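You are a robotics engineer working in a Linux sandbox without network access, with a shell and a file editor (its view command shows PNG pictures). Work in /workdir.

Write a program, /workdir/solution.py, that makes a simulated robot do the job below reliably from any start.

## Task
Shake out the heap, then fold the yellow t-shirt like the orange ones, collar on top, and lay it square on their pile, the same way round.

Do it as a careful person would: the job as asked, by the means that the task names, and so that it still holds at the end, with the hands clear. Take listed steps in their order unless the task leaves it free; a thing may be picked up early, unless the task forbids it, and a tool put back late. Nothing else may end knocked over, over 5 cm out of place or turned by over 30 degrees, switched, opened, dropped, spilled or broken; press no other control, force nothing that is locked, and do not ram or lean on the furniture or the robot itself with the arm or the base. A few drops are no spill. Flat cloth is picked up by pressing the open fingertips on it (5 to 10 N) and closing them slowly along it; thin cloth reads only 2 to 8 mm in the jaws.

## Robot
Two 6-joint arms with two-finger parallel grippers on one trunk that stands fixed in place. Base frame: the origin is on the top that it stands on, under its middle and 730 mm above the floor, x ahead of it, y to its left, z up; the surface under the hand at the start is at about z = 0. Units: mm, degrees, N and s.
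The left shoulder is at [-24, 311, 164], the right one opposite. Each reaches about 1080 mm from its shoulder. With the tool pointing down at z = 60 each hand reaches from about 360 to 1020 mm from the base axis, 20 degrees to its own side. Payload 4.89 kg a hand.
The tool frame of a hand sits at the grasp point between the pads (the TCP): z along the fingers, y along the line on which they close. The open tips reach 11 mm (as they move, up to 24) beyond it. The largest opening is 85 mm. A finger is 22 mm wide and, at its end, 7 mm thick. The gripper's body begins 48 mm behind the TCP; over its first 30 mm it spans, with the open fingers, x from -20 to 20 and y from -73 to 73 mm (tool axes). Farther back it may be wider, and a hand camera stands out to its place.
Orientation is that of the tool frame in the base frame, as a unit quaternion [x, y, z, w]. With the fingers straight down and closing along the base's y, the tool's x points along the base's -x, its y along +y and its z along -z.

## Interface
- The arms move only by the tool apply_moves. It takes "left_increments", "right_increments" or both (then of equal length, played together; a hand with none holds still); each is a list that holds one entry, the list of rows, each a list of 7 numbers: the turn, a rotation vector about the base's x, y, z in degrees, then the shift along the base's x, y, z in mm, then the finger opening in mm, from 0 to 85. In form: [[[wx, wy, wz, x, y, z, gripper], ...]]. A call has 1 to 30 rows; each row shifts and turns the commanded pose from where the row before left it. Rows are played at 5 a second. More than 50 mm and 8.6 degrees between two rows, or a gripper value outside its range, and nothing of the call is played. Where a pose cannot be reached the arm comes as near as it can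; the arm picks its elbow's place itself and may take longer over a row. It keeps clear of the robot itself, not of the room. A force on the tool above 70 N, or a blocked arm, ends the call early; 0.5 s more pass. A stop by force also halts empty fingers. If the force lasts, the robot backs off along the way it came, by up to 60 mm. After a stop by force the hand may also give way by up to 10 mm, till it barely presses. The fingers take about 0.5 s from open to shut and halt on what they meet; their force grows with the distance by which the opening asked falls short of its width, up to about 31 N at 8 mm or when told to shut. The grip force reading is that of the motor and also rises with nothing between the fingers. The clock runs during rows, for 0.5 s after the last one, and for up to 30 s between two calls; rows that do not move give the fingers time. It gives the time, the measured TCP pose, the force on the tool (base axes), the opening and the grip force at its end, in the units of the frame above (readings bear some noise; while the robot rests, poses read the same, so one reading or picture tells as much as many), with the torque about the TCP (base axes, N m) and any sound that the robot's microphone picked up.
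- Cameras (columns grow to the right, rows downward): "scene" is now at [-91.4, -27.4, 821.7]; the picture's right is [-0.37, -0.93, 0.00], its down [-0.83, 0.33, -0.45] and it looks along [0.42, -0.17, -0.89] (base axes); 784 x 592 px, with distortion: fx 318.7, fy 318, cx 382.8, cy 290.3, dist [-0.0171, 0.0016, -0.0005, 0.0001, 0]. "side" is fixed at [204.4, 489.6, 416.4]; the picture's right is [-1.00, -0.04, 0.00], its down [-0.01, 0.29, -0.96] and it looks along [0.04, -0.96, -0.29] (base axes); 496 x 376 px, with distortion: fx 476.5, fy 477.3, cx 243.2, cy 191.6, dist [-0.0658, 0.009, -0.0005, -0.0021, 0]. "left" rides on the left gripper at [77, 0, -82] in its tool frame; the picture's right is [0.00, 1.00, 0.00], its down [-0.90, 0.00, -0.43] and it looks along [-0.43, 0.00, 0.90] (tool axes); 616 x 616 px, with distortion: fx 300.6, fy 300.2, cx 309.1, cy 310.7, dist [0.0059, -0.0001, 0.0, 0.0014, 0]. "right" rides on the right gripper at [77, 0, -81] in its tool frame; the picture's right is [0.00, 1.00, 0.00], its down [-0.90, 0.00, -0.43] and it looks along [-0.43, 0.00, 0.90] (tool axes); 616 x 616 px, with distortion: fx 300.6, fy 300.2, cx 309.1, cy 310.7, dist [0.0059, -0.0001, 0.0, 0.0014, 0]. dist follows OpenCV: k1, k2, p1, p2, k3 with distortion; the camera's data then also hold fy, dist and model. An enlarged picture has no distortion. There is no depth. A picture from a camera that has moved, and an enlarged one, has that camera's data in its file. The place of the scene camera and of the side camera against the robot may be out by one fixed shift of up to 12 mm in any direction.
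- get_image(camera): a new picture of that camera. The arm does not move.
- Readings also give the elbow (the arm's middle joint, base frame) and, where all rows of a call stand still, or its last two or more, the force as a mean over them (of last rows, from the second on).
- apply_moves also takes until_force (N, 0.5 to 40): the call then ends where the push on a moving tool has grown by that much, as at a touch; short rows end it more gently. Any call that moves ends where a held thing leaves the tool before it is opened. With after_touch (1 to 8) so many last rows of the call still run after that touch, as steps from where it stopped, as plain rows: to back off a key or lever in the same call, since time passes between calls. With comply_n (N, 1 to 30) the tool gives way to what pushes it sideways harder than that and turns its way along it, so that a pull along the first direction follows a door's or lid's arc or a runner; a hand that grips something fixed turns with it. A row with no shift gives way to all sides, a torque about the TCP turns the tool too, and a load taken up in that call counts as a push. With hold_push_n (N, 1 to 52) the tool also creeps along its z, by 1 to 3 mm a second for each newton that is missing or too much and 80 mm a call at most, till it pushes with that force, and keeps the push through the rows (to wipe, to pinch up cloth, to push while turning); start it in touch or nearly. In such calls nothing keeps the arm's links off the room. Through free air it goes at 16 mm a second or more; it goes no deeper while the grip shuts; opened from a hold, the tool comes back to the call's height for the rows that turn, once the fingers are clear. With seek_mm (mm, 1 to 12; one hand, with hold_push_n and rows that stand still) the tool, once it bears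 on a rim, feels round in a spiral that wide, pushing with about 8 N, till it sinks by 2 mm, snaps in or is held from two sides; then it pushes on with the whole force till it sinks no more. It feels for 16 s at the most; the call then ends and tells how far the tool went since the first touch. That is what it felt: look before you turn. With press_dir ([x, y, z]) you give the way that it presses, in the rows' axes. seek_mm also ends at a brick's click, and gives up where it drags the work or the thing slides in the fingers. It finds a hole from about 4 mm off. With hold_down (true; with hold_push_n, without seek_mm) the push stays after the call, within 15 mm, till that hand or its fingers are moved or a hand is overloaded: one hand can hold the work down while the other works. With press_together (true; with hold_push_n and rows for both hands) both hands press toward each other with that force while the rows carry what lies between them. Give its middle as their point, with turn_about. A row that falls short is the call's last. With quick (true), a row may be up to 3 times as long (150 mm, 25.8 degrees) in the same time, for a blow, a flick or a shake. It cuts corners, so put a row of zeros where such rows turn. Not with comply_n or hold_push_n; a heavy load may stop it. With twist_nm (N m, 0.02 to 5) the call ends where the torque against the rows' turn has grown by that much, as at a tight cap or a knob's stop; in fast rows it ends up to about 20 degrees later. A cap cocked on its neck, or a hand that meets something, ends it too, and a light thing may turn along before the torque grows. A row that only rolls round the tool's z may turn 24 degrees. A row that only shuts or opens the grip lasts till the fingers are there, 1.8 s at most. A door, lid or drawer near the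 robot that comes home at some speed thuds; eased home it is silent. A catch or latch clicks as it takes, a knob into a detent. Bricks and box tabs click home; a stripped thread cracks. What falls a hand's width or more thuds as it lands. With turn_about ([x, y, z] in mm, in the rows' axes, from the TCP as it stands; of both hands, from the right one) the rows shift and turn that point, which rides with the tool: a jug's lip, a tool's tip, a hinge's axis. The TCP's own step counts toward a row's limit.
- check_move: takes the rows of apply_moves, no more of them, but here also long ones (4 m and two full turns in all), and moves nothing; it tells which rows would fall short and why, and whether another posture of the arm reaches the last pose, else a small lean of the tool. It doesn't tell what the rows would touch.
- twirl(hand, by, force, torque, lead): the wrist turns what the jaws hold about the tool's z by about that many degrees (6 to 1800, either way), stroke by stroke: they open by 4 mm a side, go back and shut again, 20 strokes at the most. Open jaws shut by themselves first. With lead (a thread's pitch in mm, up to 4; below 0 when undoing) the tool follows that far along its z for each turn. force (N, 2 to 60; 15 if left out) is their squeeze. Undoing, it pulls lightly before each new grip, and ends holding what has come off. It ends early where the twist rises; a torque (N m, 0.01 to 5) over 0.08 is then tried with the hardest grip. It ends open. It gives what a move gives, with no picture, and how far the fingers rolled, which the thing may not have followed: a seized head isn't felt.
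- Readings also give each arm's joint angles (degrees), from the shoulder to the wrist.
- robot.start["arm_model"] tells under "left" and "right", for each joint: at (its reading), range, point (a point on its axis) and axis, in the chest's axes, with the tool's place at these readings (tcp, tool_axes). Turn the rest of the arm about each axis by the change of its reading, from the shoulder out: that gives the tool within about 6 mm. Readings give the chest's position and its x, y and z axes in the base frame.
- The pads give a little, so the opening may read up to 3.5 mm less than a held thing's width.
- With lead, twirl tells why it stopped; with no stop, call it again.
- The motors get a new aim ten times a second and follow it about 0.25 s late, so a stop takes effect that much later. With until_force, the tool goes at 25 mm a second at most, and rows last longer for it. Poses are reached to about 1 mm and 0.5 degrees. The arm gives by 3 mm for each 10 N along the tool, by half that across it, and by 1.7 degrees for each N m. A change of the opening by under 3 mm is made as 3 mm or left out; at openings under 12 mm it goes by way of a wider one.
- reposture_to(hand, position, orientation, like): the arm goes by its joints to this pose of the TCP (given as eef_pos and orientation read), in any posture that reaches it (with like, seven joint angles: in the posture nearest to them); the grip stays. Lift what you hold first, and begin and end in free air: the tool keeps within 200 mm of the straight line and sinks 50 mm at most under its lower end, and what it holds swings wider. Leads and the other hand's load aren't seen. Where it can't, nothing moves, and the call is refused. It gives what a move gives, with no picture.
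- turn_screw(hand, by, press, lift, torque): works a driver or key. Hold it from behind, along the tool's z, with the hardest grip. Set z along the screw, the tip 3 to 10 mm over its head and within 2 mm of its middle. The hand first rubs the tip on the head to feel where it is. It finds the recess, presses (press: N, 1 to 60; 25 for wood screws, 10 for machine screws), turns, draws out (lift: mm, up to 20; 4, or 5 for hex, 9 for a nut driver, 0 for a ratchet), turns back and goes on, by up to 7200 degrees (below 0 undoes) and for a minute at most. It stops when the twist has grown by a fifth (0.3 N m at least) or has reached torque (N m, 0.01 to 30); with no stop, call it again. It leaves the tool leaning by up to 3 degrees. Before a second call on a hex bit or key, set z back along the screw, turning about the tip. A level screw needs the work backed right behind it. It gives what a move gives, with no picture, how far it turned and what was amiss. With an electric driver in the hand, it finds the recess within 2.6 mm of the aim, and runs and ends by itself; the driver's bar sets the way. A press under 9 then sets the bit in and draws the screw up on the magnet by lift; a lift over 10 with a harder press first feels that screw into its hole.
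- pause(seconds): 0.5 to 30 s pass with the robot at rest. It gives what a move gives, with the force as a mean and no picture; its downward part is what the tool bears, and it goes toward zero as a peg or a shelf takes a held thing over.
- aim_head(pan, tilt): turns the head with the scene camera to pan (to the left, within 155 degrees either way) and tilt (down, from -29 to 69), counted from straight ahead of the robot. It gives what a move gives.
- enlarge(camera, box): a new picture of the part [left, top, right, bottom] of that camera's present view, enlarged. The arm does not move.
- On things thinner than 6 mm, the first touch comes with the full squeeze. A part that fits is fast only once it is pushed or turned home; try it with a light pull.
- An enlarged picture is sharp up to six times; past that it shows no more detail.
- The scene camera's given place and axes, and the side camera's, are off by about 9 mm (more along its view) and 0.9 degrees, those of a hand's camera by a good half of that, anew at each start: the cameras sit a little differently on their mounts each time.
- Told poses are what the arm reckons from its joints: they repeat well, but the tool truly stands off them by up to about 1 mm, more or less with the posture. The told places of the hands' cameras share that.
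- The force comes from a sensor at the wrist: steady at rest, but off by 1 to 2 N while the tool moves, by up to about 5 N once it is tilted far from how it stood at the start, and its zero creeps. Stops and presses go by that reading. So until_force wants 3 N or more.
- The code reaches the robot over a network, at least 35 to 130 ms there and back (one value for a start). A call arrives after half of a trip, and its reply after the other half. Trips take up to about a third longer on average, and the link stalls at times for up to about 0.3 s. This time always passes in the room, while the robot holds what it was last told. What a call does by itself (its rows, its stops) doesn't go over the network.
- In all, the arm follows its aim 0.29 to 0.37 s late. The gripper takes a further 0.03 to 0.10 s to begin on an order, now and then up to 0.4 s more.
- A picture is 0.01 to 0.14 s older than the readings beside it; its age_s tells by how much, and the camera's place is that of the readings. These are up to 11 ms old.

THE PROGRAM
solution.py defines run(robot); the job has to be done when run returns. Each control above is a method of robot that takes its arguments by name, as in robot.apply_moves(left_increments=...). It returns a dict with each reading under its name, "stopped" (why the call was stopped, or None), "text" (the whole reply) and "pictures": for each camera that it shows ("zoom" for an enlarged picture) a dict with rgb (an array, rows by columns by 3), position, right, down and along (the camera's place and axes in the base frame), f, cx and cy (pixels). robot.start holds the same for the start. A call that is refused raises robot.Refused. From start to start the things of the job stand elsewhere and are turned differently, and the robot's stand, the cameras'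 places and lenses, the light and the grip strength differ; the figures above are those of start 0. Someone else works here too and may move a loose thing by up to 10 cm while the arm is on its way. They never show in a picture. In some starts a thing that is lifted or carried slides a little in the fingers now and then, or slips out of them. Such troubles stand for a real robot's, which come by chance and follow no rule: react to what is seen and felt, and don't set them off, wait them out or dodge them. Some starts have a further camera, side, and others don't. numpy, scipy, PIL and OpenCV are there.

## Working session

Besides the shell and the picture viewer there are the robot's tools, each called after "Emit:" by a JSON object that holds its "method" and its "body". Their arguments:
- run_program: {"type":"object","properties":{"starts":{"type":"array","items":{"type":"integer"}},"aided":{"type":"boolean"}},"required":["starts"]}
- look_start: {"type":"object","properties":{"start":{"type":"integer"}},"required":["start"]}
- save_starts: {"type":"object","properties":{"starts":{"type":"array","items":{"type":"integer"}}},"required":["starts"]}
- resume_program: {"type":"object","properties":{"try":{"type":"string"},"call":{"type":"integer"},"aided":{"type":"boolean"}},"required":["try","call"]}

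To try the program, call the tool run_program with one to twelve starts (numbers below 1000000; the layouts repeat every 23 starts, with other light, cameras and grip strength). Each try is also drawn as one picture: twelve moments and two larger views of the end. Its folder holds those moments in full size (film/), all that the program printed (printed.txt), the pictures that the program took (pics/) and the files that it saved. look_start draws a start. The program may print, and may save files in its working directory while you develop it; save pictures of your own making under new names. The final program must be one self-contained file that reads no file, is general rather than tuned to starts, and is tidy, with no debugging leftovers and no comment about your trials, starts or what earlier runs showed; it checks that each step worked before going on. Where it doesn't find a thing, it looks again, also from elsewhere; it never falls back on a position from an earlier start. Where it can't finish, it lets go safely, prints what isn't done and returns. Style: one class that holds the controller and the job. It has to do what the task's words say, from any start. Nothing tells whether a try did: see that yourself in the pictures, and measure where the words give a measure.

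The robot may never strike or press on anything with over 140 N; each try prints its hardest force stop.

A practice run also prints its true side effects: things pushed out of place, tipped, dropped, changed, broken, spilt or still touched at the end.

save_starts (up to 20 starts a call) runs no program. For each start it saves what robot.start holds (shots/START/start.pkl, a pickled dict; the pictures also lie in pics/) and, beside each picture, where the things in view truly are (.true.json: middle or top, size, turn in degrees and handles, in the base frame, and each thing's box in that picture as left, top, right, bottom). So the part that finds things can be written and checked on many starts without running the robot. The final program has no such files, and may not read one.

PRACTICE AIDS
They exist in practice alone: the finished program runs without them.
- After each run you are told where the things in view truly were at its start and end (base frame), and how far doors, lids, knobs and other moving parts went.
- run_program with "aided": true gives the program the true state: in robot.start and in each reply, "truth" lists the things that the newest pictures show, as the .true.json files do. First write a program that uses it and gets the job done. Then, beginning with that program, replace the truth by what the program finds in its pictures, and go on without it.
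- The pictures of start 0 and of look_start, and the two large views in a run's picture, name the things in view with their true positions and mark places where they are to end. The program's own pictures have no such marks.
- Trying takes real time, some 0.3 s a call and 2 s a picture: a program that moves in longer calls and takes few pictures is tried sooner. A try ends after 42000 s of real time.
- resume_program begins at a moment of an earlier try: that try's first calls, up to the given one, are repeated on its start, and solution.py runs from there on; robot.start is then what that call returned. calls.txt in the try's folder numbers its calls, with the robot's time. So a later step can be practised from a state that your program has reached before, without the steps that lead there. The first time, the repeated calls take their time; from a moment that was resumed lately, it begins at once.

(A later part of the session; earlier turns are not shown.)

```bash
cd /workdir; ls; ls runs | tail -30; ls runs/022_start12033
```

```text
__pycache__
dev
pics
runs
shots
solution.py
start0
tmp
019_start21
019_start22
019_start3
019_start4
019_start6
019_start7
021_start27
021_start28
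021_start31
021_start32
021_start33
021_start35
021_start38
021_start40
021_start41
021_start43
021_start46
021_start48
022_start10026
022_start1013
022_start11085
022_start12033
022_start2050
022_start3111
022_start4147
022_start5071
022_start6085
022_start7006
022_start8066
022_start9012
calls.txt
film.png
printed.txt
solution.py
```

```bash
cd /workdir; sed -n 1,420p solution.py
```

```text
"""Shake out the yellow t-shirt, fold it like the orange ones and lay it on their pile.

Each step begins with a look from above and does what the shirt needs next:
  1. A heap is shaken by one tip after another and laid out by two opposite ends.
  2. A shirt that lies partly open is taken by one side, shaken and laid down face up.
  3. A shirt that lies face up is taken on one fold line and laid down with both sides folded under.
  4. That strip is lifted by its waist, so that it folds in half, and laid on the pile.
A fold that does not measure up is opened and made again.
"""
import contextlib
import itertools
import math
from collections import namedtuple

import cv2
import numpy as np
from scipy import ndimage
from scipy.spatial.transform import Rotation

HANDS = ("left", "right")
SIDE = {"left": 1, "right": -1}
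OTHER = {"left": "right", "right": "left"}
DOWN = np.diag([-1.0, 1.0, -1.0])   # tool axes with the fingers down, closing along y
ROW_TIME = 0.2
OPENING = 40.0                      # of the fingers for a pinch, mm
TIP = 24.0                          # shut fingertips beyond the TCP, mm

# Arm dimensions, mm.
UPPER_ARM, FOREARM, WRIST_SIDE, WRIST_AHEAD, WRIST_TO_TCP = 425.0, 392.0, 134.0, 100.0, 242.0
ROLL = 158.0                        # the last joint is kept within so many degrees of its middle

# Top view of the table: base-frame place of its first pixel, mm per pixel, size.
MAP_X, MAP_Y, MAP_STEP, MAP_SHAPE = 760.0, 620.0, 2.0, (480, 720)

# The flat shirt, mm: across from its middle line and along from the hem. Half of the outline and its corners.
PATTERN = np.array([(0, 0), (168, 0), (175, 286), (216, 266), (279, 352), (220, 400), (156, 436),
                    (74, 468), (60, 481), (0, 471)], float)
CORNERS = {"hem": (PATTERN[1], (0.7, -0.7)), "sleeve": (PATTERN[4], (1.0, 0.1))}     # place and way out
SUN, SUN_RADIUS = 340.0, 30.0       # the white disc of the motif, on the middle line
COLLAR, LENGTH = PATTERN[8]         # a tip of the collar
UPPER_SLEEVE = 195.0                # from the middle line to where a side is held for laying the shirt out
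INSET = 18.0                        # a pinch lies this far inside a corner
HEM, REACH = PATTERN[1, 0], PATTERN[:, 0].max()    # from the middle line to a hem corner and to a sleeve's tip
PLEAT, WAIST_PLEAT = 18.0, 28.0     # this much cloth stands up between the fingers; in the wide pinch at the waist

TAPER = 18.0                        # the hem end is folded this much narrower, so that it stays under the shoulders
WAIST_INSET = 42.0                  # the pinches at the waist lie this far inside the folded sides

PILE_TOP = 47.0
PILE_RIM = np.array([10.0, 8.0])    # the pile's rounded ends and sides reach this far beyond the box that is fitted
PILE_SKEW = 2.5                     # that box is turned by so many degrees from the top shirt's middle line
LOOSE, STRIP, PACKET = 4.0, 9.0, PILE_TOP + 13      # the stages of the shirt, by the height of its outline
TIME_LIMIT, REDO_LIMIT = 750.0, 450.0               # s; after the second, a shirt on the pile is left there
MOST_SETBACKS = 15

# Where to pinch, the yaws that the hand may have there (the best first), the way out to the cloth's edge,
# the hand's turn to come and the tilts it may have.
Grasp = namedtuple("Grasp", "place yaws out turn tilts", defaults=(np.zeros(2), 0.0, range(-50, 51, 10)))
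# Both hands level: the middle and the heading of the line from the right one to the left one, its length and height;
# the speed and least number of rows on the way there; how much the hands should lean inward and forward.
Bar = namedtuple("Bar", "middle line span z speed rows inward forward", defaults=(400.0, 1, 0.0, 0.0))
# Masks of the shirt and of its motif in the top view, and the place of the motif's sun if all of it shows.
Shirt = namedtuple("Shirt", "mask motif sun")
# A shoulder in the right hand and the hem in the left; whether on the fold line; toward which x the sleeve will hang.
Hold = namedtuple("Hold", "grasps on_line way")
# The box round a folded shirt, with the heading of its collar end; what juts out of its ends and sides;
# how far the collar is from its middle line.
Box = namedtuple("Box", "middle angle size jutting collar")


class Trouble(Exception):
    """A step did not work out; the job goes on from a fresh look."""


class NoWay(Trouble):
    """The planner found no free way; nothing has moved."""


def unit(v):
    v = np.asarray(v, float)
    return v / np.maximum(np.linalg.norm(v, axis=-1, keepdims=True), 1e-9)


def heading(v):
    return math.degrees(math.atan2(v[1], v[0]))


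def direction(degrees):
    return np.array([math.cos(math.radians(degrees)), math.sin(math.radians(degrees))])


def wrap(degrees):
    return (degrees + 180.0) % 360.0 - 180.0


def turned(degrees):
    """The rows ahead and left of a frame with this heading."""
    return np.stack([direction(degrees), direction(degrees + 90)])


def closing_along(*headings):
    """The yaws at which the fingers close along these headings."""
    return [wrap(line + quarter) for line in headings for quarter in (90, -90)]


def stop(xy=None, z=None, yaw=None, lean=None, grip=None, speed=400.0, rows=1, wish=None, firm=0.0):
    """A waypoint of the fingertips; what is left out stays.

    The planner picks a missing lean near the wish, and firm holds it there about the line on which the fingers close.
    """
    return dict(xy=xy, z=z, yaw=yaw, lean=lean, grip=grip, speed=speed, rows=rows, wish=wish, firm=firm)


class ShirtFolder:
    """The controller of both arms and the job. Poses are (x, y, z, yaw, lean to x, lean to y) of the fingertips."""

    def __init__(self, robot):
        self.robot = robot
        self.state = dict(robot.start)
        chest = np.array(self.state["chest position"], float)
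        self.shoulder = {h: chest + self.state["arm_model"][h]["point"][0] for h in HANDS}
        self.grip = {h: 85.0 if self.gap(h) > 80 else self.gap(h) for h in HANDS}
        self.camera_error = {h: np.zeros(2) for h in HANDS}     # of what it sees on the table, at yaw 0
        self.wall_x, self.wall_y = np.inf, -np.inf
        self.obstacles = {}             # name -> (middle, radius, height)
        self.pile = None                # middle, heading of the collar end, length and width
        self.stage = LOOSE
        self.repeats = self.refolds = self.setbacks = 0
        self.chance = np.random.default_rng(0)
        steps = np.arange(-80.0, 81.0, 10.0)
        leans = np.stack(np.meshgrid(steps, steps), -1).reshape(-1, 2)
        self.leans = leans[np.linalg.norm(leans, axis=1) <= 81]
        rows, cols = np.indices(MAP_SHAPE)
        self.map_xy = self.to_table(np.stack([cols, rows], -1))

    # ---------------------------------------------------------------- readings

    def call(self, name, **arguments):
        reply = getattr(self.robot, name)(**arguments)
        self.state.update(reply)
        return reply

    def gap(self, hand):
        return float(self.state[hand + "_finger_gap"])

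    def force(self, hand):
        return np.array(self.state[hand + "_force"], float)

    def pose(self, hand):
        """Fingertip place, yaw and lean of a hand as one vector."""
        axes = Rotation.from_quat(self.state[hand + "_orientation"]).as_matrix()
        along = axes[:, 2]
        lean = unit(along[:2]) * math.degrees(math.acos(np.clip(-along[2], -1, 1)))
        flat = self.axes(np.array([0, 0, 0, 0, *lean])).T @ axes
        yaw = -math.degrees(math.atan2(flat[1, 0], flat[0, 0]))
        tcp = np.array(self.state[hand + "_eef_pos"])
        facing = self.facing(hand, tcp - WRIST_TO_TCP * along)
        return np.array([*(tcp + TIP * along), facing + wrap(yaw - facing), *lean])

    # ---------------------------------------------------------------- arm model

    @staticmethod
    def axes(poses):
        """Tool axes for poses."""
        flat = np.radians(np.reshape(poses, (-1, 6)))
        zero = np.zeros(len(flat))
        lean = Rotation.from_rotvec(np.stack([flat[:, 5], -flat[:, 4], zero], 1))
        yaw = Rotation.from_rotvec(np.stack([zero, zero, flat[:, 3]], 1))
        return ((lean * yaw).as_matrix() @ DOWN).reshape(np.shape(poses)[:-1] + (3, 3))

    def facing(self, hand, wrist):
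        """The yaw at which the last joint is in the middle of its range, with the wrist over a place."""
        out = wrist[:2] - self.shoulder[hand][:2]
        offset = math.degrees(math.asin(min(WRIST_SIDE / np.linalg.norm(out), 1)))
        return heading(out) + SIDE[hand] * offset

    def arm(self, hand, poses):
        """Balls that cover the arm at these poses, their radii, and how far the joints are from their ends."""
        mirror = np.array([1.0, -SIDE[hand], 1.0])
        axes = self.axes(poses) * mirror[:, None]
        x, y, z = axes[..., 0], axes[..., 1], axes[..., 2]
        base, tip = self.shoulder[hand] * mirror, poses[..., :3] * mirror
        wrist = tip - (WRIST_TO_TCP + TIP) * z
        out = wrist - base
        radius = np.hypot(out[..., 0], out[..., 1])
        pan = np.arctan2(out[..., 1], out[..., 0]) - np.arcsin(WRIST_SIDE / np.maximum(radius, WRIST_SIDE + 1))
        zero = np.zeros_like(pan)
        ahead = np.stack([np.cos(pan), np.sin(pan), zero], -1)
        side = np.stack([-np.sin(pan), np.cos(pan), zero], -1)
        link = unit(np.cross(z, side))
        knee = wrist - WRIST_AHEAD * link
        far, high = ((knee - base) * ahead).sum(-1), knee[..., 2] - base[2]
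        span = np.hypot(far, high)
        cosine = (UPPER_ARM ** 2 + span ** 2 - FOREARM ** 2) / (2 * UPPER_ARM * np.maximum(span, 1))
        rise = np.arctan2(high, far) + np.arccos(np.clip(cosine, -1, 1))
        elbow = base + UPPER_ARM * (np.cos(rise)[..., None] * ahead + np.sin(rise)[..., None] * [0, 0, 1])
        cuff = knee - 127 * side
        roll = np.degrees(np.arctan2((np.cross(link, -x) * z).sum(-1), -(link * x).sum(-1)))
        # From the fingers up: 0-4 the hand and its camera, 5-9 the wrist, 10-14 the forearm and the elbow,
        # 15-16 the upper arm, 17-19 the shoulder and its foot.
        balls = [(tip - 45 * z, 28), (tip - 90 * z + 38 * y, 26), (tip - 90 * z - 38 * y, 26),
                 (tip + 77 * x - 106 * z, 24), (tip - 145 * z, 48),
                 (wrist + 55 * z, 44), (wrist - 20 * z, 50), (knee - 15 * link, 48), (knee - 64 * side, 44),
                 (cuff - 15 * side, 48), (0.75 * cuff + 0.25 * elbow, 42), (0.5 * cuff + 0.5 * elbow, 44),
                 (0.25 * cuff + 0.75 * elbow, 44), (elbow + 10 * side, 64), (elbow + 150 * side, 102),
                 (0.33 * base + 0.67 * elbow + 138 * side, 58), (0.67 * base + 0.33 * elbow + 138 * side, 58),
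                 (base + 150 * side, 98), (base + 0 * side, 96), (base + 0 * side - [0, 0, 130], 82)]
        room = np.stack([UPPER_ARM + FOREARM - span, span - 135, radius - WRIST_SIDE - 10,
                         6 * (168 - np.abs(roll)), 300 * (0.9 - np.abs((z * side).sum(-1)))], -1)
        centres = np.stack([b[0] for b in balls], -2) * mirror
        return centres.astype(np.float32), np.array([b[1] for b in balls], np.float32), room

    @staticmethod
    def ball_gaps(a, a_radii, b, b_radii):
        square = (a * a).sum(-1)[..., :, None] + (b * b).sum(-1)[..., None, :] - 2 * a @ np.swapaxes(b, -1, -2)
        gaps = np.sqrt(np.maximum(square, 0)) - a_radii[:, None] - b_radii
        return gaps.reshape(gaps.shape[:-2] + (-1,))

    def crowding(self, hand, poses, other=None):
        """Cost of poses by their nearness to walls, things, the robot and the joints' ends; and the least gap."""
        balls, radii, room = self.arm(hand, poses)
        moving, size = balls[..., :17, :], radii[:17]
        gaps = [room, self.wall_x - moving[..., 0] - size, moving[..., 1] - self.wall_y - size,
                moving[..., 1:, 2] - size[1:] + 10,
                self.ball_gaps(balls[..., :7, :], radii[:7], balls[..., 10:17, :], radii[10:17]) - 20,
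                self.ball_gaps(balls[..., :10, :], radii[:10], balls[..., 17:, :], radii[17:])]
        mast = [8.0, 0.0] + np.clip(moving[..., 2:3] - 100, 0, 800) * [-0.16, 0.0]
        gaps.append(np.linalg.norm(moving[..., :2] - mast, axis=-1) - size - 22)
        for middle, radius, height in self.obstacles.values():
            beside = np.linalg.norm(moving[..., :2] - middle, axis=-1) - radius
            gaps.append(np.maximum(beside, moving[..., 2] - height) - size + 15)
        if other is not None:
            other_balls = self.arm(OTHER[hand], other)[0]
            gaps.append(self.ball_gaps(balls[..., :15, :], radii[:15], other_balls[..., :18, :], radii[:18]) - 3)
        gaps = np.concatenate(gaps, -1)
        return (np.maximum(35 - gaps, 0) ** 2 + 10 * np.maximum(5 - gaps, 0) ** 2).sum(-1), gaps.min(-1)

    # ---------------------------------------------------------------- moving

    def timetable(self, routes):
        """Rows (pose, opening, wished lean, its weights) of the hands through their waypoints; free leans are NaN."""
        now = {h: np.array([*self.pose(h), self.grip[h], *self.pose(h)[4:6], 0.02, route[0]["firm"]])
               for h, route in routes.items()}
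        table = {h: [now[h].copy()] for h in routes}
        for index in range(max(map(len, routes.values()))):
            goals, count = {}, 1
            for hand, route in routes.items():
                goal = now[hand].copy()
                point = route[index] if index < len(route) else stop(lean=None if np.isnan(goal[4]) else now[hand][4:6])
                goal[4:6], goal[7:] = np.nan, (0, 0, 0.02 if point["wish"] is None else 0.4, point["firm"])
                for key, part in (("xy", slice(0, 2)), ("z", 2), ("yaw", 3), ("lean", slice(4, 6)), ("grip", 6),
                                  ("lean", slice(7, 9)), ("wish", slice(7, 9))):
                    if point[key] is not None:
                        goal[part] = point[key]
                change = goal - now[hand]
                count = max(count, point["rows"], math.ceil(abs(change[3]) / 20 - 0.1),
                            math.ceil(np.linalg.norm(change[:3]) / (point["speed"] * ROW_TIME) - 0.1))
                goals[hand] = goal
            for hand, goal in goals.items():
                rows = now[hand] + np.outer(np.arange(1, count + 1) / count, goal - now[hand])
                if not np.abs(goal[4:6] - now[hand][4:6]).max() < 3:
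                    rows[:, 4:6] = np.nan
                rows[-1] = goal
                table[hand].extend(rows)
                now[hand] = goal
        return {h: np.array(rows) for h, rows in table.items()}

    def choose_leans(self, hand, rows, other):
        """Fill the free leans of a hand's rows with the smoothest ones that keep the arm clear."""
        free = np.isnan(rows[:, 4])
        if not free.any():
            return rows
        options = np.repeat(rows[:, None, :6], len(self.leans), 1)
        options[free, :, 4:6] = self.leans + (rows[free, None, 7:9] + 5) % 10 - 5
        cost = np.zeros(options.shape[:2])
        cost[free] = self.crowding(hand, options[free], None if other is None else other[free, None, :6])[0]
        off = options[..., 4:6] - rows[:, None, 7:9]
        sideways = (off * np.array([direction(yaw) for yaw in rows[:, 3]])[:, None]).sum(-1)
        cost += rows[:, 9:10] * (off ** 2).sum(-1) + rows[:, 10:] * sideways ** 2
        total, came_from = cost[0], []
        for i in range(1, len(rows)):
            a, b = options[i, :, 4:6], options[i - 1, :, 4:6]
            steps = total + 0.6 * ((a * a).sum(1)[:, None] + (b * b).sum(1) - 2 * a @ b.T)
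            came_from.append(steps.argmin(1))
            total = cost[i] + steps.min(1)
        picks = [int(total.argmin())]
        for back in reversed(came_from):
            picks.append(int(back[picks[-1]]))
        leans = options[np.arange(len(rows)), picks[::-1], 4:6]
        rows = rows.copy()
        rows[free, 4:6] = ndimage.convolve1d(leans, [0.25, 0.5, 0.25], axis=0, mode="nearest")[free]
        return rows

    def plan(self, routes):
        """Rows (pose and opening) for the hands that move, clear of the room and of each other."""
        table = self.timetable(routes)
        count = len(next(iter(table.values())))
        plan = {h: None if h in table else np.tile(self.pose(h), (count, 1)) for h in HANDS}
        for hand in list(table) + list(table)[:len(table) - 1]:
            plan[hand] = self.choose_leans(hand, table[hand], plan[OTHER[hand]])
        turns = np.max([np.linalg.norm(np.diff(plan[h][:, 3:6], axis=0), axis=1) for h in table], 0)
        times = np.concatenate([[0]] + [i + np.arange(1, n + 1) / n
                                        for i, n in enumerate(np.maximum(np.ceil(turns / 23), 1))])
        plan = {h: np.stack([np.interp(times, np.arange(count), c) for c in plan[h].T[:7]], 1) for h in HANDS}
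        for hand in table:
            gaps = self.crowding(hand, plan[hand][:, :6], plan[OTHER[hand]][:, :6])[1]
            if gaps.min() < min(gaps[0], 0) - 6:
                raise NoWay(f"no free way for the {hand} arm")
        return {h: plan[h] for h in table}

    def move(self, **routes):
        """Take the hands through their waypoints together."""
        plan, increments = self.plan(routes), {}
        for hand, rows in plan.items():
            axes = self.axes(rows[:, :6])
            tcp = rows[:, :3] - TIP * axes[:, :, 2]
            pressing = self.force(hand)[2]
            if pressing > 3:            # the commanded pose lies under the measured one
                tcp[0, 2] -= 0.3 * min(pressing, 20)
            turns = Rotation.from_matrix(axes[1:] @ np.swapaxes(axes[:-1], 1, 2)).as_rotvec(degrees=True)
            increments[hand] = np.column_stack([turns, np.diff(tcp, axis=0), np.clip(rows[1:, 6], 0, 85)])
        for first in range(0, len(increments[hand]), 30):
            stopped = self.play({h: rows[first:first + 30] for h, rows in increments.items()}, quick=True)
            miss = max(np.linalg.norm(self.pose(h)[:3] - rows[:first + 31][-1, :3]) for h, rows in plan.items())
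            if stopped or miss > 14:
                raise Trouble(f"a move ended early: {stopped or 'out of reach'}")

    def travel(self, routes):
        """Take empty hands through their waypoints: together, else one after the other."""
        for hands in (list(routes), list(routes)[:1], list(routes)[1:]):
            try:
                if hands:
                    self.move(**{h: routes[h] for h in hands})
                    break
            except NoWay:
                continue
        else:
            raise NoWay("no free way for the arms")
        if len(hands) < len(routes):
            self.move(**{h: route for h, route in routes.items() if h not in hands})

    def play(self, increments, **options):
        """Play rows as they are; tell why they were stopped, if they were."""
        rows = {h + "_increments": [np.round(part, 3).tolist()] for h, part in increments.items()}
        try:
            reply = self.call("apply_moves", **rows, **options)
        except self.robot.Refused as refusal:
            raise Trouble(f"a move was refused: {refusal}")
        self.grip.update({h: float(part[-1][6]) for h, part in increments.items()})
        return reply["stopped"]

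    # ---------------------------------------------------------------- seeing

    @staticmethod
    def to_table(pixels):
        pixels = np.asarray(pixels, float)
        return np.stack([MAP_X - MAP_STEP * pixels[..., 1], MAP_Y - MAP_STEP * pixels[..., 0]], -1)

    @staticmethod
    def to_map(points):
        points = np.asarray(points, float)
        return np.stack([MAP_Y - points[..., 1], MAP_X - points[..., 0]], -1) / MAP_STEP

    @staticmethod
    def project(picture, points):
        """Columns and rows of base-frame points in a picture."""
        rays = np.asarray(points, np.float32) - picture["position"].astype(np.float32)
        rays = rays @ np.stack([picture["right"], picture["down"], picture["along"]], 1).astype(np.float32)
        depth = np.maximum(rays[..., 2], 1)
        x, y = np.clip(rays[..., 0] / depth, -2, 2), np.clip(rays[..., 1] / depth, -2, 2)
        k1, k2, p1, p2, _ = map(float, picture.get("dist", np.zeros(5)))
        r2 = x * x + y * y
        gain = 1 + k1 * r2 + k2 * r2 * r2
        u = x * gain + 2 * p1 * x * y + p2 * (r2 + 2 * x * x)
        v = y * gain + 2 * p2 * x * y + p1 * (r2 + 2 * y * y)
        return picture["f"] * u + picture["cx"], picture.get("fy", picture["f"]) * v + picture["cy"]

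    def photograph(self, hand):
        """A hand camera's picture, with the first row that the fingers may hide."""
        picture = dict(self.call("get_image", camera=hand)["pictures"][hand])
        pose = self.pose(hand)
        edge = pose[:3] + self.axes(pose) @ [12, 0, 0 if self.gap(hand) < 70 else -10]
        picture["last_row"] = float(self.project(picture, edge)[1]) - 8
        picture["position"] = picture["position"] - [*(self.camera_error[hand] @ turned(pose[3])), 0]
        return picture

    def top_view(self, picture, height=0.0):
        """Log colours of the plane at this height, seen from above, and where they are known."""
        u, v = self.project(picture, np.dstack([self.map_xy, np.full(MAP_SHAPE, height)]))
        rows, cols = picture["rgb"].shape[:2]
        known = (u > 1) & (u < cols - 2) & (v > 1) & (v < min(rows - 2, picture.get("last_row", rows)))
        rgb = cv2.GaussianBlur(picture["rgb"].astype(np.float32), (0, 0), 0.6)
        return np.log(cv2.remap(rgb, u, v, cv2.INTER_LINEAR) + 6), known

    def on_table(self, margin=0.0):
        return (self.map_xy[..., 0] < self.wall_x - margin) & (self.map_xy[..., 1] > self.wall_y + margin)

    def colours(self, picture, height=0.0):
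        """Masks of the colours in a top view, told apart against the colour of the table."""
        logs, known = self.top_view(picture, height)
        red, blue = logs[..., 0] - logs[..., 1], logs[..., 1] - logs[..., 2]
        hue, light = blue - 1.5 * red, logs[..., 1]
        known &= self.on_table(-4)
        wood = known & (hue < 0.1) & (red > 0.1) & (red < 0.42) & (self.map_xy[..., 0] > 100)
        if wood.sum() < 500:
            raise Trouble("the table is not in view")
        red, blue, hue, light = (c - np.median(c[wood][::7]) for c in (red, blue, hue, light))
        return dict(known=known, light=light,
                    yellow=known & (hue > 0.27) & (blue > 0.1) & (red > -0.32) & (light > -0.7),
                    green=known & (hue > 0.35) & (red <= -0.32) & (blue > -0.2) & (light > -0.7),
                    white=known & (light > 0.35) & (red < -0.15) & (blue <= 0.1),
                    orange=known & (red > 0.08) & (blue > 0.05) & (hue < 0.1) & (light + red > 0.3),
                    reddish=known & (red > 0.1) & (light > -0.9),
                    blue=known & (red < -0.36) & (blue < -0.42))

    @staticmethod
    def largest(mask):
        count, labels, stats, _ = cv2.connectedComponentsWithStats(mask.astype(np.uint8), connectivity=4)
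        return labels == 1 + np.argmax(stats[1:, cv2.CC_STAT_AREA]) if count > 1 else np.zeros_like(mask)
```

```bash
cd /workdir; sed -n 420,820p solution.py
```

```text
    @staticmethod
    def morph(mask, operation, size):
        disc = cv2.getStructuringElement(cv2.MORPH_ELLIPSE, (size, size))
        return cv2.morphologyEx(mask.astype(np.uint8), operation, disc) > 0

    @staticmethod
    def filled(mask):
        outlines, _ = cv2.findContours(mask.astype(np.uint8), cv2.RETR_EXTERNAL, cv2.CHAIN_APPROX_SIMPLE)
        return cv2.drawContours(np.zeros(mask.shape, np.uint8), outlines, -1, 1, -1) > 0

    @staticmethod
    def hull(mask):
        canvas = np.zeros(mask.shape, np.uint8)
        if mask.any():
            cv2.fillConvexPoly(canvas, cv2.convexHull(cv2.findNonZero(mask.astype(np.uint8))), 1)
        return canvas > 0

    def shirt_mask(self, colours):
        """The yellow shirt with its motif in the top view."""
        yellow = self.morph(colours["yellow"], cv2.MORPH_OPEN, 3)
        body = self.largest(self.morph(yellow | colours["green"], cv2.MORPH_CLOSE, 3))
        if (body & yellow).sum() * MAP_STEP ** 2 < 3000:
            raise Trouble("the yellow shirt is not in view")
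        return self.filled(body)

    def outline(self, mask):
        outlines, _ = cv2.findContours(mask.astype(np.uint8), cv2.RETR_EXTERNAL, cv2.CHAIN_APPROX_NONE)
        return self.to_table(max(outlines, key=len)[:, 0])

    # ---------------------------------------------------------------- pinching

    def pinch_poses(self, grasps, height, alone=False):
        """For each hand's grasp, the pose with most room, and their cost; alone, the other arm is left out."""
        options = {}
        for hand, grasp in grasps.items():
            poses, costs = [], []
            for rank, yaw in enumerate(grasp.yaws):
                rolls = np.abs([yaw, yaw + grasp.turn]) * (len(grasp.yaws) > 1)
                place = grasp.place - 13 * abs(grasp.out @ direction(yaw + 90)) * grasp.out    # both fingers on cloth
                for tilt in grasp.tilts:
                    poses.append([*place, height, yaw, *(tilt * direction(yaw))])
                    costs.append(120 * (rank // 2) + 0.4 * tilt ** 2 + 0.005 * (rolls ** 2).sum()
                                 + 0.02 * (np.maximum(rolls - 110, 0) ** 3).sum())
            poses, other = np.array(poses), None if alone or len(grasps) > 1 else self.pose(OTHER[hand])
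            above = poses + [0, 0, 60, 0, 0, 0]
            costs = costs + self.crowding(hand, poses, other)[0] + 0.5 * self.crowding(hand, above)[0]
            best = np.argsort(costs)[:32]
            if len(grasps) == 1:
                return {hand: poses[best[0]]}, costs[best[0]]
            options[hand] = poses[best], costs[best]
        (left, left_costs), (right, right_costs) = options["left"], options["right"]
        pairs = self.crowding("left", np.repeat(left[:, None], len(right), 1), right[None])[0]
        pairs += left_costs[:, None] + right_costs - self.crowding("left", left)[0][:, None]
        i, j = np.unravel_index(pairs.argmin(), pairs.shape)
        return {"left": left[i], "right": right[j]}, pairs[i, j]

    def approach(self, grasps, height, opening, clearance):
        """Bring the open fingertips just over their places: both together, else one after the other."""
        routes = {}
        for hand, pose in self.pinch_poses(grasps, height)[0].items():
            lean = pose[4:6]
            level = height + 2 + 11 * math.sin(math.radians(np.linalg.norm(lean)))
            routes[hand] = [stop(pose[:2], height + clearance, pose[3], grip=opening, speed=650, wish=lean),
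                            stop(z=level + 14, lean=lean, speed=550), stop(z=level, lean=lean)]
        self.travel(routes)

    def over_pile(self, place):
        return np.linalg.norm(place - self.pile[0]) < 165

    def pinch(self, grasps, height=0.0, opening=OPENING, clearance=110.0, push=7.0):
        """Press the open fingertips on the cloth at each hand's place and shut them slowly along it."""
        if any(self.over_pile(grasp.place) for grasp in grasps.values()):
            height = PILE_TOP + 20
        self.approach(grasps, height, opening, clearance)
        rows = np.zeros((4 + round(height / 3.5), 7))
        rows[:, 6] = opening
        gaps = np.linspace(opening, 12, round(opening / 8))[1:]
        closing = [[0, 0, 0, 0.6 * (-1) ** i, 0, 0, gap] for i, gap in enumerate(gaps)]
        self.play({h: np.vstack([rows, closing]) for h in grasps}, hold_push_n=push)
        self.play({h: np.array([[0, 0, 0, 0, 0, 0, 0], [0, 0, 0, 0, 0, 12, 0]], float) for h in grasps})
        self.check_hold(*grasps)

    def holds(self, hand):
        return self.grip[hand] == 0 and 1.0 < self.gap(hand) < 30

    def check_hold(self, *hands):
        for hand in hands:
            if not self.holds(hand):
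                raise Trouble(f"the {hand} hand holds no cloth")
    # ---------------------------------------------------------------- the room

    def table_edge(self, pictures, axis, sign, across):
        """Where the wood ends and a wall begins, along a base axis."""
        scores = []
        for picture in pictures:
            logs, known = self.top_view(picture)
            hue = 2.5 * logs[..., 1] - 1.5 * logs[..., 0] - logs[..., 2]
            lane = (self.map_xy[..., 1 - axis] > across[0]) & (self.map_xy[..., 1 - axis] < across[1])
            hue = np.where(known & lane & (hue < 0.4), hue, np.nan)
            step = np.roll(hue, 6 * sign, axis) - np.roll(hue, -6 * sign, axis)
            line = np.roll(logs[..., 1], -5 * sign, axis) - logs[..., 1]
            scores.append(np.clip(step, -0.2, 0.2) + 0.15 * np.clip(line, 0, 0.4))
        scores = np.concatenate(scores, 1 - axis)
        profile = np.nansum(scores, 1 - axis) / np.maximum(np.isfinite(scores).sum(1 - axis), 60)
        places = self.map_xy[:, 0, 0] if axis == 0 else self.map_xy[0, :, 1]
        profile[sign * places < 400] = 0
        if profile.max() < 0.06:
            raise Trouble("the edge of the table is not in view")
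        near = (np.abs(places - places[profile.argmax()]) < 20) & (profile > 0.6 * profile.max())
        return float(np.average(places[near], weights=profile[near]))

    def find_walls(self, pictures):
        self.wall_x = self.table_edge(pictures, 0, 1, (-520, 150))
        self.wall_y = self.table_edge(pictures, 1, -1, (220, self.wall_x - 30))

    def find_pile(self, picture):
        """Middle, heading of the collar end and size (length, width) of the top orange shirt."""
        colours = self.colours(picture, PILE_TOP - 9)
        lit = self.largest(self.morph(colours["orange"], cv2.MORPH_OPEN, 7))
        near = cv2.distanceTransform((~lit).astype(np.uint8), cv2.DIST_L2, 5) < 220 / MAP_STEP
        pile = self.largest(lit | self.morph(colours["reddish"], cv2.MORPH_OPEN, 3) & near)
        pile |= self.morph(self.hull(pile), cv2.MORPH_ERODE, 5)
        inside = self.morph(pile, cv2.MORPH_ERODE, 21)
        sun, hills = colours["white"] & inside, colours["green"] & inside
        hidden = self.morph(pile, cv2.MORPH_DILATE, 5) & ~colours["known"]
        if pile.sum() * MAP_STEP ** 2 < 25000 or min(sun.sum(), hills.sum()) < 50 or hidden.sum() > 30:
            raise Trouble("the pile is not in full view")
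        collar = heading(self.map_xy[sun].mean(0) - self.map_xy[hills].mean(0))
        middle, angle, size = self.fit_box(pile, collar)
        return middle, angle + PILE_SKEW, size

    def fit_box(self, mask, guess):
        """Middle, heading and size of the rectangle that fits a mask's straight sides best."""
        edge = self.outline(mask)
        best = None
        for angle in guess + np.arange(-15, 15.1, 0.5):
            frame = turned(angle)
            local = edge @ frame.T
            low, high = np.percentile(local, [2, 98], axis=0)
            middle, sides, error = (low + high) / 2, np.zeros((2, 2)), 0.0
            for axis in (0, 1):
                straight = np.abs(local[:, 1 - axis] - middle[1 - axis]) < 0.4 * (high - low)[1 - axis]
                for end, half in enumerate((local[:, axis] < middle[axis], local[:, axis] >= middle[axis])):
                    values = np.append(local[straight & half, axis], (low, high)[end][axis])
                    sides[end, axis] = np.median(values)
                    error += np.abs(values - sides[end, axis]).mean()
            if best is None or error < best[0]:
                best = error, sides.mean(0) @ frame, float(wrap(angle)), sides[1] - sides[0]
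        return best[1:]

    def find_other_heap(self, picture):
        """Note the heap of blue washing as a thing to keep clear of."""
        blue = self.colours(picture, 20.0)["blue"] & (self.map_xy[..., 1] < self.wall_y + 1200)
        blue = self.largest(self.morph(blue, cv2.MORPH_OPEN, 7))
        if blue.sum() * MAP_STEP ** 2 > 8000:
            middle, radius = cv2.minEnclosingCircle(self.outline(blue).astype(np.float32))
            self.obstacles["other heap"] = (np.array(middle), 0.9 * radius, 125.0)

    # ---------------------------------------------------------------- the shirt's pattern

    @staticmethod
    def frame(origin, angle):
        """Origin and the rows across, along of a shirt whose collar points to this heading."""
        return np.asarray(origin, float), np.stack([direction(angle - 90), direction(angle)])

    def complex_frame(self, origin, turn):
        return self.frame([origin.real, origin.imag], np.angle(turn, deg=True) + 90)

    @staticmethod
    def pattern_outline(spacing=6.0):
        """Points round the flat shirt and their outward normals."""
        corners = np.vstack([PATTERN, PATTERN[-2:0:-1] * [-1, 1]])
        points, normals = [], []
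        for a, b in zip(corners, np.roll(corners, -1, 0)):
            count = round(np.linalg.norm(b - a) / spacing)
            points.extend(a + np.outer((np.arange(count) + 0.5) / count, b - a))
            normals.extend([unit([b[1] - a[1], a[0] - b[0]])] * count)
        return np.array(points), np.array(normals)

    @staticmethod
    def kinks(line, span):
        """Corners of a closed line and the directions in which they point."""
        back, ahead = unit(np.roll(line, span, 0) - line), unit(np.roll(line, -span, 0) - line)
        sharp = (back * ahead).sum(1)
        peaks = (sharp > -0.75) & (sharp == ndimage.maximum_filter1d(sharp, span + 3, mode="wrap"))
        return line[peaks], -unit(back + ahead)[peaks]

    def settle(self, distance, pivot, turn, local, facing, schedule):
        """Slide and turn copies of some pattern points, given as complex numbers, onto the outline nearby."""
        slope = -unit(np.stack(np.gradient(distance), -1)) @ [1, 1j]
        for width, reach in schedule:
            arm = turn * local
            cells = np.rint(self.to_map(np.stack([(pivot + arm).real, (pivot + arm).imag], -1))).astype(int)
            cells = np.clip(cells[..., 1], 0, MAP_SHAPE[0] - 1), np.clip(cells[..., 0], 0, MAP_SHAPE[1] - 1)
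            error, normal = distance[cells], turn * facing
            parallel = (slope[cells] * normal.conj()).real > 0.85
            fits = parallel * np.exp(-(error / width) ** 2) * (np.abs(local) < reach)
            rates = np.stack([normal.real, normal.imag, (1j * arm * normal.conj()).real / 100], -1)
            weighted = np.swapaxes(rates * fits[..., None], 1, 2)
            step = -np.linalg.solve(weighted @ rates + 0.3 * np.eye(3), weighted @ error[..., None])
            pivot, turn = pivot + step[:, 0] + 1j * step[:, 1], turn * np.exp(0.01j * step[:, 2])
        return pivot, turn, fits

    def match_pattern(self, shirt):
        """Where the flat shirt's outline runs along most of the outline that is seen, with its sun on the one seen."""
        mask = shirt.mask
        inside = mask.astype(np.uint8)
        distance = cv2.distanceTransform(1 - inside, cv2.DIST_L2, 5) - cv2.distanceTransform(inside, cv2.DIST_L2, 5)
        distance = cv2.GaussianBlur(MAP_STEP * distance, (0, 0), 1.2)
        outline, normals = self.pattern_outline()
        points = outline @ [1, 1j]
        own, own_way = (a @ [1, 1j] for a in self.kinks(outline, 4))
        seen, seen_way = (a @ [1, 1j] for a in self.kinks(self.outline(mask), 11))
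        if not len(seen):
            return None
        turn = (seen_way[:, None, None] / own_way[:, None] * np.exp([-0.2j, 0.2j])).reshape(-1, 1)
        local = points - np.tile(np.repeat(own, 2), len(seen))[:, None]
        pivot = np.repeat(seen, 2 * len(own))[:, None]
        pivot, turn, fits = self.settle(distance, pivot, turn, local, normals @ [1, 1j],
                                        ((14, 110), (12, 160), (12, 250), (10, 600), (8, 600), (7, 600), (7, 600)))
        origin = pivot + turn * (local[:, :1] - points[0])
        cloth = (self.map_xy[::8, ::8][mask[::8, ::8]] @ [1, 1j] - origin) / turn
        across, along = np.abs(cloth.real), cloth.imag
        covered = ((along > -10) & (along < 495 - 0.5 * np.maximum(across - 70, 0))
                   & (across < np.where(along > 260, 285, 185))).mean(1)
        scores = 6 * fits @ np.where(outline[:, 1] > 255, 1.3, 0.7) + 500 * (covered - 1)
        if shirt.sun is not None:
            scores += 250 * np.exp(-np.abs((shirt.sun @ [1, 1j] - origin) / turn - 1j * SUN)[:, 0] ** 2 / 50 ** 2)
        best = scores.argmax()
        return dict(frame=self.complex_frame(origin[best, 0], turn[best, 0]), score=scores[best],
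                    points=outline, normals=normals, fits=fits[best] > 0.3, distance=distance)

    def refit(self, match, place, low, high):
        """Where a place of the pattern lies by the outline within a box alone: the frame there and how well it fits."""
        origin, axes = match["frame"]
        part = self.within(match, low, high)
        steps = np.array([-20.0, 0.0, 20.0])
        start = (origin + place @ axes) @ [1, 1j]
        pivot = (start + steps[:, None] + 1j * steps).reshape(-1, 1)
        pivot, turn, fits = self.settle(match["distance"], pivot, np.full_like(pivot, axes[0] @ [1, 1j]),
                                        (match["points"][part] - place) @ [1, 1j], match["normals"][part] @ [1, 1j],
                                        [(width, 600) for width in (16, 12, 10, 8, 6, 6, 6)])
        best = np.argmax(fits.mean(1) - np.abs(pivot[:, 0] - start) / 250)
        return self.complex_frame(pivot[best, 0], turn[best, 0]), fits[best].mean()

    @staticmethod
    def within(match, low, high):
        return ((match["points"] >= np.minimum(low, high)) & (match["points"] <= np.maximum(low, high))).all(1)

    def find_tips(self, mask):
        """Points of the outline that stick out: (place, way out, the share of a disc round it that is cloth)."""
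        disc = cv2.getStructuringElement(cv2.MORPH_ELLIPSE, (31, 31)).astype(np.float32)
        edge, cloth = self.outline(mask), self.map_xy[mask]
        cols, rows = np.rint(self.to_map(edge)).astype(int).T
        fills = cv2.filter2D(mask.astype(np.float32), -1, disc / disc.sum())[rows, cols]
        fills = ndimage.gaussian_filter1d(fills, 1.5, mode="wrap")
        peaks = (fills < 0.39) & (fills == ndimage.minimum_filter1d(fills, 31, mode="wrap"))
        return [(tip, unit(tip - cloth[np.linalg.norm(cloth - tip, axis=1) < 45].mean(0)), fill)
                for tip, fill in zip(edge[peaks], fills[peaks])]

    def find_corner(self, mask, match, kind, side):
        """The tip that sticks out where a corner of the pattern belongs: (place, way out, how sure), or None."""
        origin, axes = match["frame"]
        corner, outward = np.multiply(CORNERS[kind], [side, 1])
        seen = max(match["fits"][self.within(match, corner - 90, corner + 90)].mean(), 0.6)
        place, way = origin + corner @ axes, outward @ axes
        tips = [(tip, out, seen - np.linalg.norm(tip - place) / 260 - 0.15 * (1 - out @ way))
                for tip, out, _ in self.find_tips(mask)]
        return max((tip for tip in tips if tip[2] > 0.1), key=lambda tip: tip[2], default=None)

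    # ---------------------------------------------------------------- looking

    def withdrawal(self, hand):
        """Waypoints that open a hand and draw it back and up from where it is."""
        pose = self.pose(hand)
        if pose[2] > 200 and self.grip[hand] > 0:
            return [stop(lean=pose[4:6])] * 3
        back = pose[:3] - 25 * self.axes(pose)[:, 2]
        return [stop(lean=pose[4:6], grip=max(self.grip[hand], 34.0), rows=2),
                stop(back[:2], back[2] + 15, wish=pose[4:6]), stop(z=max(back[2] + 70, 140), speed=550)]

    def aside(self, hand):
        """A waypoint out of the other hand's way."""
        from_far_wall, from_side_wall = (330, 1030) if hand == "left" else (230, 250)
        return stop((self.wall_x - from_far_wall, self.wall_y + from_side_wall), 430, 0, speed=600)

    def go_and_look(self):
        """Let go, and take the right hand over the work place and the left one over the pile."""
        over_pile = self.pile[0] + [30, -35] if self.pile else (self.wall_x - 345, self.wall_y + 840)
        views = {"left": stop(over_pile, 430, 0, grip=85, speed=650, wish=(0, 0)),
                 "right": stop((self.wall_x - 250, self.wall_y + 400), 450, 0, grip=85, speed=650, wish=(0, 0))}
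        busy = any(self.pose(h)[2] < 200 or self.grip[h] == 0 for h in HANDS)
        try:
            self.move(**{h: self.withdrawal(h) * busy + [views[h]] for h in HANDS})
        except NoWay:
            self.travel({h: self.withdrawal(h) for h in HANDS})
            self.travel({h: [views[h]] for h in HANDS})

    def search(self, finder, *hands):
        """What a finder makes of a hand's picture; if nothing, it looks again from other places."""
        starts = {h: self.pose(h) for h in hands}
        for shift, hand in itertools.product((None, (-50, -70, 60), (-70, 70, 60), (30, 0, 80)), hands):
            try:
                if shift:
                    place = starts[hand][:3] + np.multiply(shift, [1, SIDE[hand], 1])
                    self.move(**{hand: [stop(place[:2], place[2], wish=(shift[0] / 5, 0))]})
                return finder(self.photograph(hand))
            except Trouble as trouble:
                reason = trouble
        raise reason

    def find_shirt(self, picture, height):
        """The yellow shirt, with its outline at about this height."""
        colours = self.colours(picture, height)
        mask = self.shirt_mask(colours)
        unseen = ~colours["known"] & self.on_table(4)
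        if (self.morph(mask, cv2.MORPH_DILATE, 5) & unseen).sum() > 60:
            raise Trouble("the yellow shirt is not in full view")
        inside = self.morph(mask, cv2.MORPH_ERODE, 7)
        sun = self.map_xy[self.largest(colours["white"] & inside)]
        whole = len(sun) * MAP_STEP ** 2 > 0.6 * math.pi * SUN_RADIUS ** 2
        return Shirt(mask, (colours["green"] | colours["white"]) & inside, sun.mean(0) if whole else None)

    def keep_pile(self, picture):
        """Note where the pile and the other heap are in a picture."""
        self.find_other_heap(picture)
        self.pile = self.find_pile(picture)
        self.obstacles["pile"] = (self.pile[0], 145.0, PILE_TOP)

    def align_camera(self, hand, place):
        """Look down on a thing with the hand turned two opposite ways: the camera sits off by half the shift seen."""
        views, first = [], self.facing(hand, place) - 90
        for yaw, size in ((first, 150), (first + 180, 120)):
            self.travel({OTHER[hand]: [self.aside(OTHER[hand])],
                         hand: [stop(place + 65 * direction(yaw), 440, yaw, grip=85, speed=650, wish=(0, 0))]})
            logs = self.top_view(self.photograph(hand), 35.0)[0]
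            views.append(cv2.getRectSubPix(logs[..., 0] - logs[..., 2], (size, size), tuple(self.to_map(place))))
        _, likeness, _, at = cv2.minMaxLoc(cv2.matchTemplate(*views, cv2.TM_CCOEFF_NORMED))
        if likeness > 0.8:
            self.camera_error[hand] = turned(first) @ (self.to_table(at) - self.to_table([15, 15])) / 2

    def survey(self):
        """Find the walls and the pile, and align the hands' cameras."""
        self.call("aim_head", pan=-15, tilt=55)
        try:
            self.find_walls([self.robot.start["pictures"][h] for h in HANDS])
        except Trouble:
            self.search(lambda picture: self.find_walls([picture]), "right")
        self.go_and_look()
        self.search(self.keep_pile, "left", "right")
        heap = self.search(lambda picture: self.find_shirt(picture, 30.0), "right").mask
        for hand, place in (("left", self.pile[0]), ("right", self.map_xy[heap].mean(0))):
            with contextlib.suppress(Trouble):
                self.align_camera(hand, place)

    # ---------------------------------------------------------------- carrying with both hands

    def hand_line(self):
        """Middle, heading and length of the line from the right hand to the left one."""
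        left, right = self.pose("left")[:2], self.pose("right")[:2]
        return (left + right) / 2, heading(left - right), np.linalg.norm(left - right)

    def follow(self, hand, path, line, yaw, tilt):
        """A hand's poses at the bars of a path, when it starts on a line with this yaw and inward tilt."""
        poses, side = [], SIDE[hand]
        for bar, turn in zip(path, np.cumsum(wrap(np.diff([line] + [bar.line for bar in path])))):
            place = bar.middle + side * bar.span / 2 * direction(bar.line)
            lean = [-side * (tilt + bar.inward), -bar.forward] @ turned(bar.line)
            facing = self.facing(hand, place - (WRIST_TO_TCP + TIP) * np.sin(np.radians(lean)))
            poses.append([*place, bar.z, np.clip(yaw + turn, facing - ROLL, facing + ROLL), *lean])
        return np.array(poses)

    def carry(self, path, tilts=None):
        """Take both hands, with the cloth between them, through a list of bars; with tilts, they keep their leans."""
        line, routes = self.hand_line()[1], {}
        for hand in HANDS:
            poses = self.follow(hand, path, line, self.pose(hand)[3], tilts[hand] if tilts else 0.0)
            routes[hand] = [stop(pose[:2], bar.z, pose[3], speed=bar.speed, rows=bar.rows,
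                                 wish=pose[4:6] if tilts else None, firm=5.0 if tilts and not bar.forward else 0.0)
                            for bar, pose in zip(path, poses)]
        self.move(**routes)
        self.check_hold(*HANDS)

    def hang(self, middle, height):
        """Lift the shirt with both hands side by side and pull it taut between them; return their span."""
        start, line, span = self.hand_line()
        turn = wrap(90 - line)
        self.carry([Bar(start + part * (middle - start), line + part * turn, span - 15,
                        100 + math.sqrt(part) * (height - 100), 500)
                    for part in np.linspace(0, 1, 2 + int(abs(turn) / 30))])
        rows = np.zeros((20, 7))
        for _ in range(2):
            rows[:, 4] = min(5.0, (600 - self.hand_line()[2]) / 40)
            if self.play({"left": rows, "right": -rows}, until_force=3.5) or self.hand_line()[2] > 590:
                break
        self.check_hold(*HANDS)
        return self.hand_line()[2] - 12

    # ---------------------------------------------------------------- shaking out
```

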